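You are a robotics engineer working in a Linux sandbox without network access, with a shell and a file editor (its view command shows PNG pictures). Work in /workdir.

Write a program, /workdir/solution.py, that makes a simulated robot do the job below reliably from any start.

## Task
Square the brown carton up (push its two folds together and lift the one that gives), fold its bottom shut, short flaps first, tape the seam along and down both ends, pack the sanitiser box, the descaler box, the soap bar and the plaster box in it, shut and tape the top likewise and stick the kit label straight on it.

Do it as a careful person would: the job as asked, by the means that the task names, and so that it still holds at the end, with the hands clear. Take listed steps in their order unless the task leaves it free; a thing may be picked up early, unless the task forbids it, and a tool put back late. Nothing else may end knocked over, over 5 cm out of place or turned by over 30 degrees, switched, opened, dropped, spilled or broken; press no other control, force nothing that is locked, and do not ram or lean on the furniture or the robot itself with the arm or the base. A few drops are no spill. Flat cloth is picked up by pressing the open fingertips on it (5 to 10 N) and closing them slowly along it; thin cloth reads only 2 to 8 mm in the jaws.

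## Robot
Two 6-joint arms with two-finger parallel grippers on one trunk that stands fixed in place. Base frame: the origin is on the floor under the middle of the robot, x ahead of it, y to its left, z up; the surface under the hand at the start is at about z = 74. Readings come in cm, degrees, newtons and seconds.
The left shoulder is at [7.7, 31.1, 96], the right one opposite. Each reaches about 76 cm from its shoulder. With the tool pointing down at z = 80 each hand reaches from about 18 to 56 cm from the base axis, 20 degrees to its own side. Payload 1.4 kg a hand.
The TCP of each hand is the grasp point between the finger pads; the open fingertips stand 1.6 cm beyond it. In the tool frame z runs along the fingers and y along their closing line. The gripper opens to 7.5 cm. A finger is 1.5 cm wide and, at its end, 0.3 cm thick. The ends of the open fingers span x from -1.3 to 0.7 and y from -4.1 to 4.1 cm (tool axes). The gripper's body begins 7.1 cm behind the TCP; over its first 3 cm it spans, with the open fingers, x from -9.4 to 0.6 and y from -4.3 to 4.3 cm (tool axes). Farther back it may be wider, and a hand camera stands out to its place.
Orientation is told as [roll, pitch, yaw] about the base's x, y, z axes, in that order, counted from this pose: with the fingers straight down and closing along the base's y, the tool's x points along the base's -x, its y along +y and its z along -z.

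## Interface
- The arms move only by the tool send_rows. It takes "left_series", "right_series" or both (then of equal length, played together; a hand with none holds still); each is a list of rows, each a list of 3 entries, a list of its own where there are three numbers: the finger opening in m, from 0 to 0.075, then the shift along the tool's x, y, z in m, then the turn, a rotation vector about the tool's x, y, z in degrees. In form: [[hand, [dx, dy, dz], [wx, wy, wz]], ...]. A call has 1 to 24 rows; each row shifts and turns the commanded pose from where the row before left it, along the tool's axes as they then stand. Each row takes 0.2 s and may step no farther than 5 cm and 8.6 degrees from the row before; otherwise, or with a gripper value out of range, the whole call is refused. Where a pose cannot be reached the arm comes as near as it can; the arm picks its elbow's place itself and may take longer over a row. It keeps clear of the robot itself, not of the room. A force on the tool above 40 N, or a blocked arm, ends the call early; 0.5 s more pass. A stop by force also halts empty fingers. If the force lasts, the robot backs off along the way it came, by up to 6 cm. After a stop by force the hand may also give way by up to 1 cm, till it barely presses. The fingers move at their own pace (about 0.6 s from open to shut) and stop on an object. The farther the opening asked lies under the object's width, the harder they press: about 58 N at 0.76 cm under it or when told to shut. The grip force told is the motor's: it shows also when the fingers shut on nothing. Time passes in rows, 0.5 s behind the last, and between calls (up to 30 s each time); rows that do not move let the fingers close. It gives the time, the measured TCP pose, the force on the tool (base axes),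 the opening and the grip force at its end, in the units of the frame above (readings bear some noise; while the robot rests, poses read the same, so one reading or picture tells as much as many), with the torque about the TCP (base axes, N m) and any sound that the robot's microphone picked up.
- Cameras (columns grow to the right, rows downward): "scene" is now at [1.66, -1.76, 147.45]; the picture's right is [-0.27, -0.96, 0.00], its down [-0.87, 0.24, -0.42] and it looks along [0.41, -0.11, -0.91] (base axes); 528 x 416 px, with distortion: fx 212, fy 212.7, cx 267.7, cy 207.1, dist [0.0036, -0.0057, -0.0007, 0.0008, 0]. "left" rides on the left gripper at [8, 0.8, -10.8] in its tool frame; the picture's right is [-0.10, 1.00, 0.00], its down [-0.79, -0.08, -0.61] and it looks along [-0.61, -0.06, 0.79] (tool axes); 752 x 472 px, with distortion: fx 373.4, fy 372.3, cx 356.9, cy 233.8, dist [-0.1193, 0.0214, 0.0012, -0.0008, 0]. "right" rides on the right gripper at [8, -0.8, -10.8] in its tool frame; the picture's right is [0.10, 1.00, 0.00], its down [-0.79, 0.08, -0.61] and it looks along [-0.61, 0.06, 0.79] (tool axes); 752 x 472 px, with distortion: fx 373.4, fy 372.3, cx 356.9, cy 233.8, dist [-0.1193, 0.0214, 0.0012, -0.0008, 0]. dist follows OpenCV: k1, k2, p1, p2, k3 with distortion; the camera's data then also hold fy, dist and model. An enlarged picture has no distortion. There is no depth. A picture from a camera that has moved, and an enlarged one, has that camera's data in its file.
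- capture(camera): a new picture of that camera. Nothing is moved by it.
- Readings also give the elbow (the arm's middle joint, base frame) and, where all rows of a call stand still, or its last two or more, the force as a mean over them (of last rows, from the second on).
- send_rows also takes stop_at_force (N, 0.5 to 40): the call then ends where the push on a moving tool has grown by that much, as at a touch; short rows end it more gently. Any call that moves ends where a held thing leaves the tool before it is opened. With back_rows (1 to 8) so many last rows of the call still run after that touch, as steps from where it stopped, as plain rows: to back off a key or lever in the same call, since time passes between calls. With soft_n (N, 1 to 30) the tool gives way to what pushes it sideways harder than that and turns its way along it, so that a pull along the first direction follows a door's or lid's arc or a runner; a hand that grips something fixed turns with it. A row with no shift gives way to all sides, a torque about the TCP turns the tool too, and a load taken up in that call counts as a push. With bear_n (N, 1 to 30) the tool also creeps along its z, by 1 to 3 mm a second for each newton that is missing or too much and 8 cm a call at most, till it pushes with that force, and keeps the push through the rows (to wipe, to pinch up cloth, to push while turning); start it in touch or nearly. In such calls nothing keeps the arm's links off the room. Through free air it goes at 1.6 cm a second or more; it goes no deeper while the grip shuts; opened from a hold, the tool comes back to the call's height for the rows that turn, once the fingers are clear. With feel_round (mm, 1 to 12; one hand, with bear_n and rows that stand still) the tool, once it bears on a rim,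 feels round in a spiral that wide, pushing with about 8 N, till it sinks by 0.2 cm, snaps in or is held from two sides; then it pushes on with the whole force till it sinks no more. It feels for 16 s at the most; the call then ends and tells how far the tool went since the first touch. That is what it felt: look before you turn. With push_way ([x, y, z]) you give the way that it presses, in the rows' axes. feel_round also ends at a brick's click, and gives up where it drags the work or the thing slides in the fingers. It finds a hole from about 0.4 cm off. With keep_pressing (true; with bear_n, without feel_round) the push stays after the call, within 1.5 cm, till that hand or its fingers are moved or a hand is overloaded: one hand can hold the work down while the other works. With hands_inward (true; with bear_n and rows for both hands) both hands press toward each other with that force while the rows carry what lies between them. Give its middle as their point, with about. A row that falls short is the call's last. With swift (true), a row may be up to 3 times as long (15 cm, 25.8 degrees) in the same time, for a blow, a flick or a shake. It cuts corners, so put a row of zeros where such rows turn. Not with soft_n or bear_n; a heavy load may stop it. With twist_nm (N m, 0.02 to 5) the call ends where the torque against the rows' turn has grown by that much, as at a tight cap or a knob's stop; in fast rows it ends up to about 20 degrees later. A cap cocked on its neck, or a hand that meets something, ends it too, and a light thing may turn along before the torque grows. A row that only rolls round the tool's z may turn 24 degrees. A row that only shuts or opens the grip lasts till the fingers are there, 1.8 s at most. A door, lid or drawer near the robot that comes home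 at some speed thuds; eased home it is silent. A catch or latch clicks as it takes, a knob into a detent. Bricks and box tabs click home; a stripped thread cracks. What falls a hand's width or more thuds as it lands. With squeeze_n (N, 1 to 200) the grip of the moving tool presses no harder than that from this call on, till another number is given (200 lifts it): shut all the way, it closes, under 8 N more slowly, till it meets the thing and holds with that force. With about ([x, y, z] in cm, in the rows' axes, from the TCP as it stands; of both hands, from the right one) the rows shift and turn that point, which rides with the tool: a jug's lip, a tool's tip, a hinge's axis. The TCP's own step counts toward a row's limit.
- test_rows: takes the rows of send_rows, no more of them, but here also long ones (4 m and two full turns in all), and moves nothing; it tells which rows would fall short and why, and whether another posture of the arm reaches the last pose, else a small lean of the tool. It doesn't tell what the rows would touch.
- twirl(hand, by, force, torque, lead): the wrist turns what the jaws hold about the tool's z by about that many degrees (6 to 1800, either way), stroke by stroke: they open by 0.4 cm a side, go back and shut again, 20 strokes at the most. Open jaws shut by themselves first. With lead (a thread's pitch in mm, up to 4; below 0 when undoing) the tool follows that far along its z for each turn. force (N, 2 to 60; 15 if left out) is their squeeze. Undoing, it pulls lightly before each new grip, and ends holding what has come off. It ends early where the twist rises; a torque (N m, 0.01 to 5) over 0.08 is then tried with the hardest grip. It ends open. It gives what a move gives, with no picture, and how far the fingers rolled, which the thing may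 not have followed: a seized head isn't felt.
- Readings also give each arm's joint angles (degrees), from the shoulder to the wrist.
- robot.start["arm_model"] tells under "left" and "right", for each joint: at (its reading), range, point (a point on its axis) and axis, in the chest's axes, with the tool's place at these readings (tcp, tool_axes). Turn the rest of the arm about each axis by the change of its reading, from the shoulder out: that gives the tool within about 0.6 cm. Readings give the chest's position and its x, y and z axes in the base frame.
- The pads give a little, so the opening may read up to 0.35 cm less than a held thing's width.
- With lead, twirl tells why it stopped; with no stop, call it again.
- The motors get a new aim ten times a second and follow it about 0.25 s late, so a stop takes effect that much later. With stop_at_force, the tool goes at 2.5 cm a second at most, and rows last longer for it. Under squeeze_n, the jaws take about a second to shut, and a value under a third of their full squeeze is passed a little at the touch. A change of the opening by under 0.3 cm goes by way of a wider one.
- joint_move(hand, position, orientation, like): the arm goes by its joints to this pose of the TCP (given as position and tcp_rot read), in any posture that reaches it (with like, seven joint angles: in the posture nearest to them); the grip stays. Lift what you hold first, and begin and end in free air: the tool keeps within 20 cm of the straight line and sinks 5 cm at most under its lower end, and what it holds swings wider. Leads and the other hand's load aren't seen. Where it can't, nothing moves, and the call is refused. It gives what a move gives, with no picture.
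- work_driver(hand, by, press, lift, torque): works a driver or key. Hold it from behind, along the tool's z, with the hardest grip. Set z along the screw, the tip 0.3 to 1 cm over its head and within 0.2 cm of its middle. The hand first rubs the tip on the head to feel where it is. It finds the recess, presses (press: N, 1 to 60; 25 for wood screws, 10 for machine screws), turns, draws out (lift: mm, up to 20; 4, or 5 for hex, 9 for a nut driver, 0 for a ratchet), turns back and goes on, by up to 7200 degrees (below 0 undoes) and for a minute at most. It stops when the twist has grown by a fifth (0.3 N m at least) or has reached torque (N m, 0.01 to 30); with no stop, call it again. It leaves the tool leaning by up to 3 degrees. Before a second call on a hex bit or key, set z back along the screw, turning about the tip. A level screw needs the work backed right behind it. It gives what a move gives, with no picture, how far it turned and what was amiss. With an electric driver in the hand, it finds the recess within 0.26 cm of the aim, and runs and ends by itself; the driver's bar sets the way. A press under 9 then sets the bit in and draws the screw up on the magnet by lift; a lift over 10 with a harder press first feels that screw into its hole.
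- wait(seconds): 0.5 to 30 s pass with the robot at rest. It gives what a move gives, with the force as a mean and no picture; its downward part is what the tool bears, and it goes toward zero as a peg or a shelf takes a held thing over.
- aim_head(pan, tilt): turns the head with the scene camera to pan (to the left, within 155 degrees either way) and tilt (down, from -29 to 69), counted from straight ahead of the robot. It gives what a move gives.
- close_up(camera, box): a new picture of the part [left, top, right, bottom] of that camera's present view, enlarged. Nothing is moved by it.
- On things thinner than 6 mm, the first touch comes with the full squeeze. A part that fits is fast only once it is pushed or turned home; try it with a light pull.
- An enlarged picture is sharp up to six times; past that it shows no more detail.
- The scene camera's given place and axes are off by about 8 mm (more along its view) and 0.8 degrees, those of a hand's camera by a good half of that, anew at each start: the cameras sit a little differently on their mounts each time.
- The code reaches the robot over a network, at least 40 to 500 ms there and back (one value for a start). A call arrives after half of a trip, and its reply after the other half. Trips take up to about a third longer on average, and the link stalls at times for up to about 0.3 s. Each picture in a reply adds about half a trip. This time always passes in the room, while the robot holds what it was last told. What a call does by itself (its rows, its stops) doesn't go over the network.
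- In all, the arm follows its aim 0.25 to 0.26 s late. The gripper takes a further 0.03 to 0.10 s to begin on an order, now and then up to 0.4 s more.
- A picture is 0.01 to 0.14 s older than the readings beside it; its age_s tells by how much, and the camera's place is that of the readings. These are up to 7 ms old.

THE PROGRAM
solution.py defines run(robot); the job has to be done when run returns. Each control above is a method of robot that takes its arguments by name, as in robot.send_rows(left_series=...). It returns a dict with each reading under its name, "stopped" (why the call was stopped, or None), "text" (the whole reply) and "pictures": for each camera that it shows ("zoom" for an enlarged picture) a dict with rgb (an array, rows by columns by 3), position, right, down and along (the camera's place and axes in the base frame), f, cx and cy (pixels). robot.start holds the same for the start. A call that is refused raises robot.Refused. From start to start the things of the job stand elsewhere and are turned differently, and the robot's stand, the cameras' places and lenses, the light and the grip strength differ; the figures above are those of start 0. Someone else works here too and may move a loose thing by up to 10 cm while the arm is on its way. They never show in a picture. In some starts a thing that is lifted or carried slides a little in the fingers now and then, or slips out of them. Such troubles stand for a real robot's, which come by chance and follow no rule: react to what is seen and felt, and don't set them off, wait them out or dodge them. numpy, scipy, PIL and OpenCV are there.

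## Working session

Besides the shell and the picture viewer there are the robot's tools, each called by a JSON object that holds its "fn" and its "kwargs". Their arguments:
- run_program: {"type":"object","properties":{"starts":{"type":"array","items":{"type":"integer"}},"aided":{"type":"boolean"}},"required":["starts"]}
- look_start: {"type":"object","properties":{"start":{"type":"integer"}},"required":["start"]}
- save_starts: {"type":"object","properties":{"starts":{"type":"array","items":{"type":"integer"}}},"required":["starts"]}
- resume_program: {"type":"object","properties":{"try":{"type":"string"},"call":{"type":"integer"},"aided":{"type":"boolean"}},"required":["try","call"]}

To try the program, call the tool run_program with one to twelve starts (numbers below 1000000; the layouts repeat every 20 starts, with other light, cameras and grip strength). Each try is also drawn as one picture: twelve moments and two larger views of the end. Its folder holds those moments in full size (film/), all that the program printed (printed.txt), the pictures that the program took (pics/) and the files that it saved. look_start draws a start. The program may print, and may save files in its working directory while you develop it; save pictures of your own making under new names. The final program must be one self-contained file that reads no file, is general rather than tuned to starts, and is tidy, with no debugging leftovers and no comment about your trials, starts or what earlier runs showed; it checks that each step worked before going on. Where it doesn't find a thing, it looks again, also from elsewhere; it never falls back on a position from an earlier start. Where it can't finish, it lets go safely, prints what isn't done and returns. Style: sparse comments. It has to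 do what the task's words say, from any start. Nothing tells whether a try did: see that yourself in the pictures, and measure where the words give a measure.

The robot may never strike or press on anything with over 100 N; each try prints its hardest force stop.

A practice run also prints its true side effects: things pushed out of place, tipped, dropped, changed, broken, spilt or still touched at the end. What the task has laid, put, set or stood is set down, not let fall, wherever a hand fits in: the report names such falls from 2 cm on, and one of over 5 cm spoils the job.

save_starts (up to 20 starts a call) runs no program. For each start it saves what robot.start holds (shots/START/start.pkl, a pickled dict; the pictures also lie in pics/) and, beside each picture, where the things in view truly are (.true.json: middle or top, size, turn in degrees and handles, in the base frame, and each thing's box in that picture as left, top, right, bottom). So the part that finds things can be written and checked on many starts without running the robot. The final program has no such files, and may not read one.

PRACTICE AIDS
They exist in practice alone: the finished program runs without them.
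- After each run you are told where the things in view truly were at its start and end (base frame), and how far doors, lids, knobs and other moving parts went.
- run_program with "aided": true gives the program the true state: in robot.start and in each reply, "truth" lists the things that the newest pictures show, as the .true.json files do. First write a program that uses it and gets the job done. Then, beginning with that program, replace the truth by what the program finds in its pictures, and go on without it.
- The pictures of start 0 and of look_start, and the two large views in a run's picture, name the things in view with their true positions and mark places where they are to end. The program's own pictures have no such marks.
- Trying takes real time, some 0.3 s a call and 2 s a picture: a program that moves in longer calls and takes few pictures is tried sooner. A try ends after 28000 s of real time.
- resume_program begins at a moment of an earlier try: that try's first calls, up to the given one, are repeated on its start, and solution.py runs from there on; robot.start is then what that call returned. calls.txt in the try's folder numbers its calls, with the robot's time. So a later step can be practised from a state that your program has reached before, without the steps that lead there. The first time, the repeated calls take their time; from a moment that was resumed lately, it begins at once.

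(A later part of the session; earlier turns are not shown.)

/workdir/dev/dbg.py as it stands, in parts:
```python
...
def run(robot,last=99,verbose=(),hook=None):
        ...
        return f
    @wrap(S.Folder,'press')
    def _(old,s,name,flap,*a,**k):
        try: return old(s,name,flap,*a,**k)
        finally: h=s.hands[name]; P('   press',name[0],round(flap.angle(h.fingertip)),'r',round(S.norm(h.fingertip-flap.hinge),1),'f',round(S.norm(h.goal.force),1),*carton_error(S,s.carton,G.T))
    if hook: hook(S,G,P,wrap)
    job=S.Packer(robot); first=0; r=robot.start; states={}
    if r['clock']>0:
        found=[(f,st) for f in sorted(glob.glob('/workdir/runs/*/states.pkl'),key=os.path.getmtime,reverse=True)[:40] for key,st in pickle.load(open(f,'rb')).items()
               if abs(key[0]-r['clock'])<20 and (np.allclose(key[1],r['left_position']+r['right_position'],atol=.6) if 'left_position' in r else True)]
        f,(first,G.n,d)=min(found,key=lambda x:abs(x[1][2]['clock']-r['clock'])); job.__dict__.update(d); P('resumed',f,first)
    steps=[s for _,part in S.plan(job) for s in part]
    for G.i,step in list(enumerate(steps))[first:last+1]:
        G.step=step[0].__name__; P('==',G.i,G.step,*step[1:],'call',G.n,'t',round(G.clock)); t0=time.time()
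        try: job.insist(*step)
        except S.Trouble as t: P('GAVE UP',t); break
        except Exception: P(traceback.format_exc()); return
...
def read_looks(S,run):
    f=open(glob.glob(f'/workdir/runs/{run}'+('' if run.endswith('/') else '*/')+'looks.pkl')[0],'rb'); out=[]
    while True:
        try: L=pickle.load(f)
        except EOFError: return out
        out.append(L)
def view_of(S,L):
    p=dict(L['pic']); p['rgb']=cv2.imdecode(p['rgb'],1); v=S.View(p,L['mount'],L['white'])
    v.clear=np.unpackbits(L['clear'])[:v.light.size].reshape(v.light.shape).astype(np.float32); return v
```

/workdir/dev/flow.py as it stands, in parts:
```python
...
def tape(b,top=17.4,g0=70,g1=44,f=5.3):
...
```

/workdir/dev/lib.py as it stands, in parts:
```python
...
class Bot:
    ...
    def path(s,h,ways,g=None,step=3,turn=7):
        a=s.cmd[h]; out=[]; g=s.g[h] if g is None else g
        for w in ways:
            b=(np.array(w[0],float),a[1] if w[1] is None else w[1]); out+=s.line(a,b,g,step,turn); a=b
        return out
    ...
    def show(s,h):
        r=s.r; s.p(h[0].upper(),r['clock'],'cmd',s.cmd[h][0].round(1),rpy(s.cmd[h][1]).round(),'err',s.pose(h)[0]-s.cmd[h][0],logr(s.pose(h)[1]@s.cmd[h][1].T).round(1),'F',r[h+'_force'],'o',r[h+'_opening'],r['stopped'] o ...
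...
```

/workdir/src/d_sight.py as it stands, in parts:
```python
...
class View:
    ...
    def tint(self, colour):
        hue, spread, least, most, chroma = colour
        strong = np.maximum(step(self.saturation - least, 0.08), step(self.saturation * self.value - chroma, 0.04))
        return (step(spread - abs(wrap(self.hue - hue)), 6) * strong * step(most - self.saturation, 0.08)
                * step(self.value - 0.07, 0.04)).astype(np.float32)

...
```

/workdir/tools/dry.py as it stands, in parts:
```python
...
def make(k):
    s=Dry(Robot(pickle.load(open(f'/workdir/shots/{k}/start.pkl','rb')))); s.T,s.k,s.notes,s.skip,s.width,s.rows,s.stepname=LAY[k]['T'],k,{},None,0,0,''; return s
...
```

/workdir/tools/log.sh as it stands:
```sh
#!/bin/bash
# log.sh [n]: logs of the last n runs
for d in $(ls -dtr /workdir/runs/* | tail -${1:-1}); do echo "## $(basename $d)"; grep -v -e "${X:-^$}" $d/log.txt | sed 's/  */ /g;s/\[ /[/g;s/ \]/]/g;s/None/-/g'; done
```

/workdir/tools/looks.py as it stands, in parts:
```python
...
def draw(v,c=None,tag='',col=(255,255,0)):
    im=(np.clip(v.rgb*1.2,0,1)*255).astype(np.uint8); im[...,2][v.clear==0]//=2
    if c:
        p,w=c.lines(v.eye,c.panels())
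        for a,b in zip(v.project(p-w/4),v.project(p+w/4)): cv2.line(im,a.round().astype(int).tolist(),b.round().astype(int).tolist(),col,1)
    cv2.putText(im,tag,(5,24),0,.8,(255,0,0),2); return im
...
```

```bash
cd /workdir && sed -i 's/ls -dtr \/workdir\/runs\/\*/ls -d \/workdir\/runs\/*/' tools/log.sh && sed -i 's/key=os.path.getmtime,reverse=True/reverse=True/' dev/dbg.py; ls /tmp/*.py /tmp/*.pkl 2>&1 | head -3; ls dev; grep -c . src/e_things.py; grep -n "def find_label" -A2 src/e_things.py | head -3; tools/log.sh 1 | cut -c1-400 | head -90
```

```text
/tmp/c1.py
/tmp/c2.py
/tmp/c3.py
__pycache__
collect.py
dbg.py
dbg_old.py
exp_square.py
exp_stand.py
flow.py
hook.py
kin.py
layouts.pkl
lib.py
mounts.pkl
off.py
probe.py
runner.py
truth0.pkl
truth10.pkl
truth13.pkl
truth16.pkl
truth17.pkl
truth18.pkl
truth4.pkl
truth6.pkl
truth7.pkl
truth8.pkl
242
214:def find_label(view):
215-    """The place of the label, with u from its free end into its slate blue feeder, against which three edges show."""
216-    z, slate = TABLE + LABEL_HEIGHT, view.tint(SLATE) * (view.value < 0.45)
## 100_start2
resumed /workdir/runs/098_start2/states.pkl 10
== 10 turn_over call 283 t 0
 see#1 inv [40 -17 -24 91 90 90 90 90] m=0.97 err [0. 0. -0.1] 0.2 91.2 [90, 90, 90, 90]
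 see#2 inv [40 -17 -24 91 90 90 90 90] m=0.97 err [0. 0. -0.1] 0.2 91.2 [90, 90, 90, 90]
 287 L [-0.8 14.3 15.6] err [-0.5 -0.1 -0.5] [0. 1. -0.] F [1. -0. 1.] o 0.0 bw=89 bbf=90 lbf=90 rbf=90 lw=91 fbf=90 rw=91 C[40.4 -16.6 86.1] -24 up[-0. 0. -1.]
 289 R [-0.3 -14.4 15.9] err [-0. -0.1 0.1] [0. 0. -1.] F [0. -1. -0.] o 0.0 bw=89 fbf=90 bbf=90 ftf=6 lbf=90 rbf=90 lw=91 rw=91 C[40.4 -16.6 86.1] -24 up[0. 0. -1.]
 291 L [-0.8 11.3 11.6] err [-0.6 0.1 -1.1] [1. 2. -0.] F [-0. 0. 1.] o 0.0 bw=89 ftf=6 fbf=90 bbf=90 lbf=90 lw=91 rbf=90 C[40.4 -16.6 86.1] -24 up[0. 0. -1.]
 291 R [-0.3 -11.4 11.9] err [-0.7 -0.1 -0.5] [0. 2. 0.] F [-0. -0. 1.] o 0.0
 292 L [-0.8 11.3 11.6] err [-0.1 0.1 -0.5] [0. -0. 0.] F [-1. 0. 0.] o 0.0 bw=89 fbf=90 ftf=6 bbf=90 rbf=90 lbf=90 lw=91 rw=91 C[40.4 -16.6 86.1] -24 up[0. 0. -1.]
 292 R [-0.3 -11.4 11.9] err [0.4 0. 0.] [-0. -1. -0.] F [-0. 0. 1.] o 0.0
 293 L [-0.8 11.3 11.6] err [0.2 0. -0.1] [-0. -1. 0.] F [-1. -0. -0.] o 0.0 bw=89 fbf=90 ftf=6 bbf=90 rbf=90 lbf=90 lw=91 rw=91 C[40.4 -16.6 86.1] -24 up[0. 0. -1.]
 293 R [-0.3 -11.4 11.9] err [0.3 0.1 -0.] [-0. -1. 0.] F [-1. 0. -0.] o 0.0
 294 L [-0.8 8.3 11.6] err [0.2 0.5 0.1] [-0. -0. 0.] F [-2. 5. 3.] o 0.0 bw=89 fbf=90 bbf=90 ftf=6 lbf=90 lw=91 rbf=90 rw=91 C[41.1 -16.9 86.1] -14 up[0. 0. -1.]
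 294 R [-0.3 -8.4 11.9] err [0.3 -0.7 -0.2] [-1. 0. -1.] F [-1. -4. 1.] o 0.0
 295 L [-0.8 8.3 11.6] err [0.1 0.1 0.2] [-1. -0. -0.] F [2. 14. 1.] o 0.0 bw=89 fbf=90 bbf=90 ftf=6 lbf=90 lw=91 rbf=90 rw=91 C[41.2 -16.9 86.1] -14 up[0. 0. -1.]
 295 R [-0.3 -8.4 11.9] err [0.4 -0.5 -0.1] [-1. -0. -1.] F [-4. -12. 2.] o 0.0
 296 L [-0.8 8.3 17.6] err [-1.3 -0.3 -2.4] [3. 2. -2.] F [0. 8. -3.] o 0.0 bw=89 fbf=90 bbf=90 ftf=6 lbf=90 rbf=90 lw=91 rw=91 C[40.6 -16.7 90.8] -6 up[-0.1 -0.2 -1.]
 296 R [-0.3 -8.4 17.9] err [1.6 0.1 1.5] [-1. -4. -1.] F [-2. -9. -1.] o 0.0
 297 L [-0.8 8.3 17.6] err [-2.4 -0.6 -2.4] [1. 6. -4.] F [-2. 14. -2.] o 0.0 bw=89 fbf=90 bbf=90 ftf=6 lbf=90 lw=91 rbf=90 rw=91 C[40.6 -17. 90.7] -13 up[-0.7 0. -0.7]
 297 R [-0.3 -8.4 17.9] err [2.4 0.1 1.6] [-1. -5. -2.] F [-1. -12. -1.] o 0.0
 298 L [-0.8 8.3 17.6] err [-2.2 -0.5 -2.5] [3. 6. -2.] F [-2. 10. -0.] o 0.0 bw=89 ftf=6 fbf=90 bbf=90 lbf=90 lw=91 rbf=90 C[41.1 -17.1 89.7] -72 up[-1. 0.2 -0.1]
 298 R [-0.3 -8.4 17.9] err [1.4 0.2 0.8] [-1. -4. 0.] F [-2. -7. 1.] o 0.0
 299 L [-0.8 8.3 17.6] err [-0.6 0.2 -2.] [3. 2. 1.] F [3. 7. -0.] o 0.0 bw=89 ftf=6 fbf=90 bbf=90 lbf=90 lw=91 rbf=90 C[40.6 -17. 88.6] -15 up[-0.6 0.5 0.7]
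 299 R [-0.3 -8.4 17.9] err [0.4 0.1 0.5] [0. -2. 0.] F [-2. -7. 3.] o 0.0
 300 L [-0.8 8.3 17.6] err [-0.6 0.3 -2.2] [3. 2. 1.] F [4. 7. -0.] o 0.0 bw=89 ftf=6 fbf=90 bbf=90 lbf=90 rbf=90 lw=91 rw=91 C[39.2 -16.4 89.2] -22 up[0.1 0.3 0.9]
 300 R [-0.3 -8.4 17.9] err [0.3 0.2 1.] [1. -2. 1.] F [-1. -8. 2.] o 0.0
 301 L [2.2 8.2 6.6] err [0.2 0.5 -0.6] [1. 1. 2.] F [2. 8. 0.] o 0.0 bw=89 ftf=6 bbf=90 fbf=90 lbf=90 rbf=90 lw=91 rw=91 C[42.1 -17.1 79.7] -28 up[0. 0.1 1.]
 301 R [2.6 -8.5 6.9] err [-0.3 0.1 0.4] [2. 0. -0.] F [-4. -7. 2.] o 0.0
 302 L [2.2 8.2 6.6] err [0.5 0.8 -0.5] [1. 0. 2.] F [-1. 4. 1.] o 0.0 bw=89 ftf=6 bbf=90 fbf=90 lbf=90 rbf=90 lw=91 rw=91 C[42. -17. 79.6] -28 up[0. 0. 1.]
 302 R [2.6 -8.5 6.9] err [-0.4 -0. 0.2] [2. 0. -0.] F [-1. -1. 0.] o 0.0
 303 L [2.2 14.7 11.6] err [-0.1 -0.2 -0.4] [-0. 1. -0.] F [2. -1. -1.] o 0.0 ftf=6 bw=89 bbf=90 fbf=90 rw=91 lw=91 C[42. -17.2 79.2] -28 up[-0. -0. 1.]
 303 R [2.6 -15. 11.9] err [0.4 0.1 0.2] [-0. -1. -0.] F [-0. 0. 1.] o 0.0
 305 L [-42.7 51.9 28.] err [-0.1 -0.1 -0.2] [0. -0. 1.] F [1. 1. 1.] o 0.0 ftf=6 fbf=90 lw=91 lbf=90 rw=91 rbf=90 C[41.9 -17.2 79.2] -28 up[-0. -0. 1.]
 306 R [-3.3 -33.5 28.] err [0.1 0. 0.3] [0. -0. -1.] F [0. 1. -1.] o 0.0 ftf=6 fbf=90 rw=91 lw=91 C[41.9 -17.2 79.2] -28 up[0. -0. 1.]
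 see#4 inv [42 -17 -28 90 90 90 90 90] m=0.95 err [nan nan nan] 91.2 [-, -, -, -]
!! turn over, try 1: the carton has not turned over
 308 L [-44.2 49.1 27.8] err [-0.3 -0.2 -0.1] [0. 1. 0.] F [2. 0. 1.] o 0.0 ftf=6 fbf=90 rw=91 lw=91 C[41.9 -17.2 79.2] -28 up[0. -0. 1.]
 308 R [-0.2 -33.8 28.3] err [-0.2 -0.2 0.2] [-0. 1. -0.] F [-1. 0. -1.] o 0.0
 309 L [-44.5 49. 27.7] err [-0.3 -0.3 -0.1] [0. 0. 0.] F [1. 1. 1.] o 0.0 ftf=6 fbf=90 rw=91 lw=91 C[41.9 -17.2 79.2] -28 up[0. -0. 1.]
 309 R [-0.4 -34. 28.5] err [-0.1 -0.1 0.2] [-0. 0. -0.] F [-1. 1. -1.] o 0.0
 310 L [-43.9 49.4 28.] err [-0.2 -0.3 -0.5] [-1. 1. 0.] F [-0. -1. -2.] o 0.0 ftf=6 fbf=90 rw=91 lw=91 C[41.9 -17.2 79.2] -28 up[0. -0. 1.]
 311 R [-0.3 -33.8 28.] err [-0.1 0. 0.] [0. 1. -0.] F [1. -1. 1.] o 0.0 ftf=6 fbf=90 rw=91 lw=91 C[41.9 -17.2 79.2] -28 up[0. -0. 1.]
GAVE UP 'turn over' failed 1 times
== end call 311 t 691
wedge -32 42
left -20 [(34, np.float64(0.9)), (30, np.float64(-3.1)), (26, np.float64(-6.3))] left hand would fall short: row 13, 14, 15, 16, 17, 18, 19, 20, 21, 22, 23 (row 13: the arm would meet the robot's body; short by 1.0 cm and 0.0 degrees; no clear posture reaches the last pose from here)
wedge -20 42
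left -20 [(34, np.float64(0.6)), (30, np.float64(-3.4)), (26, np.float64(-6.3))] left hand would fall short: row 12, 13, 14, 15, 16, 17, 18, 19, 20, 21, 22, 23 (row 12: the arm would meet the robot's body; short by 0.4 cm and 0.0 degrees; no clear posture reaches the last pose from here)
wedge -20 36
left -20 [(34, np.float64(2.0)), (30, np.float64(-2.0)), (26, np.float64(-5.1))] left hand would fall short: row 15, 16, 17, 18, 19, 20, 21, 22, 23 (row 15: the arm would meet the robot's body; short by 1.2 cm and 0.0 degrees; no clear posture reaches the last pose from here)
wedge -45 42
left -20 [(34, np.float64(1.1)), (30, np.float64(-2.2)), (26, np.float64(-6.2))] left hand would fall short: row 14, 15, 16, 17, 18, 19, 20, 21, 22, 23 (row 14: the arm would meet the robot's body; short by 1.3 cm and 0.0 degrees; no clear posture reaches the last pose from here)
crack 0 38
right -28 [(34, np.float64(0.4)), (30, np.float64(-1.6)), (26, np.float64(-5.5))] right hand would fall short: row 12, 13, 14, 15, 16, 17, 18, 19, 20, 21, 22, 23 (row 12: joint 3 at its end (1 is at the shoulder); short by 0.7 cm and 0.0 degrees; no clear posture reaches the last pose from here)
crack 0 28
right -28 [(34, np.float64(4.5)), (30, np.float64(1.1)), (26, np.float64(-2.8))] right hand would fall short: row 16, 17, 18, 19, 20, 21, 22, 23 (row 16: joint 3 at its end (1 is at the shoulder); short by 0.9 cm and 0.0 degrees; no clear posture reaches the last pose from here)
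crack 0 0
right -28 [(34, np.float64(13.1)), (30, np.float64(9.1)), (26, np.float64(5.1))] right hand would fall short: row 23 (row 23: the arm would meet the robot's body; short by 0.7 cm and 0.0 degrees; no clear posture reaches the last pose from here; it does with the tool turned by [0.0, 15.0, 0.0] degrees about the base axes)
crack -30 38
right -28 [(34, np.float64(1.0)), (30, np.float64(-2.3)), (26, np.float64(-5.5))] right hand would fall short: row 1, 2, 3, 4, 5, 6, 7, 8, 9, 10, 11, 12, 13, 14, 15, 16, 17, 18, 19, 20, 21, 22, 23 (row 1: joint 6 at its end (1 is at the shoulder); short by 1.1 cm and 3.0 degrees; no clear posture reaches the last pose from here)
crack 25 38
right -28 [(34, np.float64(3.4)), (30, np.float64(0.9)), (26, np.float64(-3.1))] right hand would fall short: row 14, 15, 16, 17, 18, 19, 20, 21, 22, 23 (row 14: the arm would meet the robot's body; short by 0.7 cm and 0.0 degrees; no clear posture reaches the last pose from here)
```

```bash
cd /workdir
cat > /tmp/v1.py <<'E'
import sys; sys.path.insert(0,'/workdir/tools'); from looks import *
A=dbg.read_looks(S,'098_start2/'); B=dbg.read_looks(S,'100_start2/'); ims=[]
V=[dbg.view_of(S,L) for L in (B[0],B[3],A[30],A[34])]
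show([draw(v) for v in V]+[np.dstack([v.tint(TAPE),v.tint(CARD)*.5,0*v.light]) for v in V],4)
E
python /tmp/v1.py
```

```text
(no output)
```

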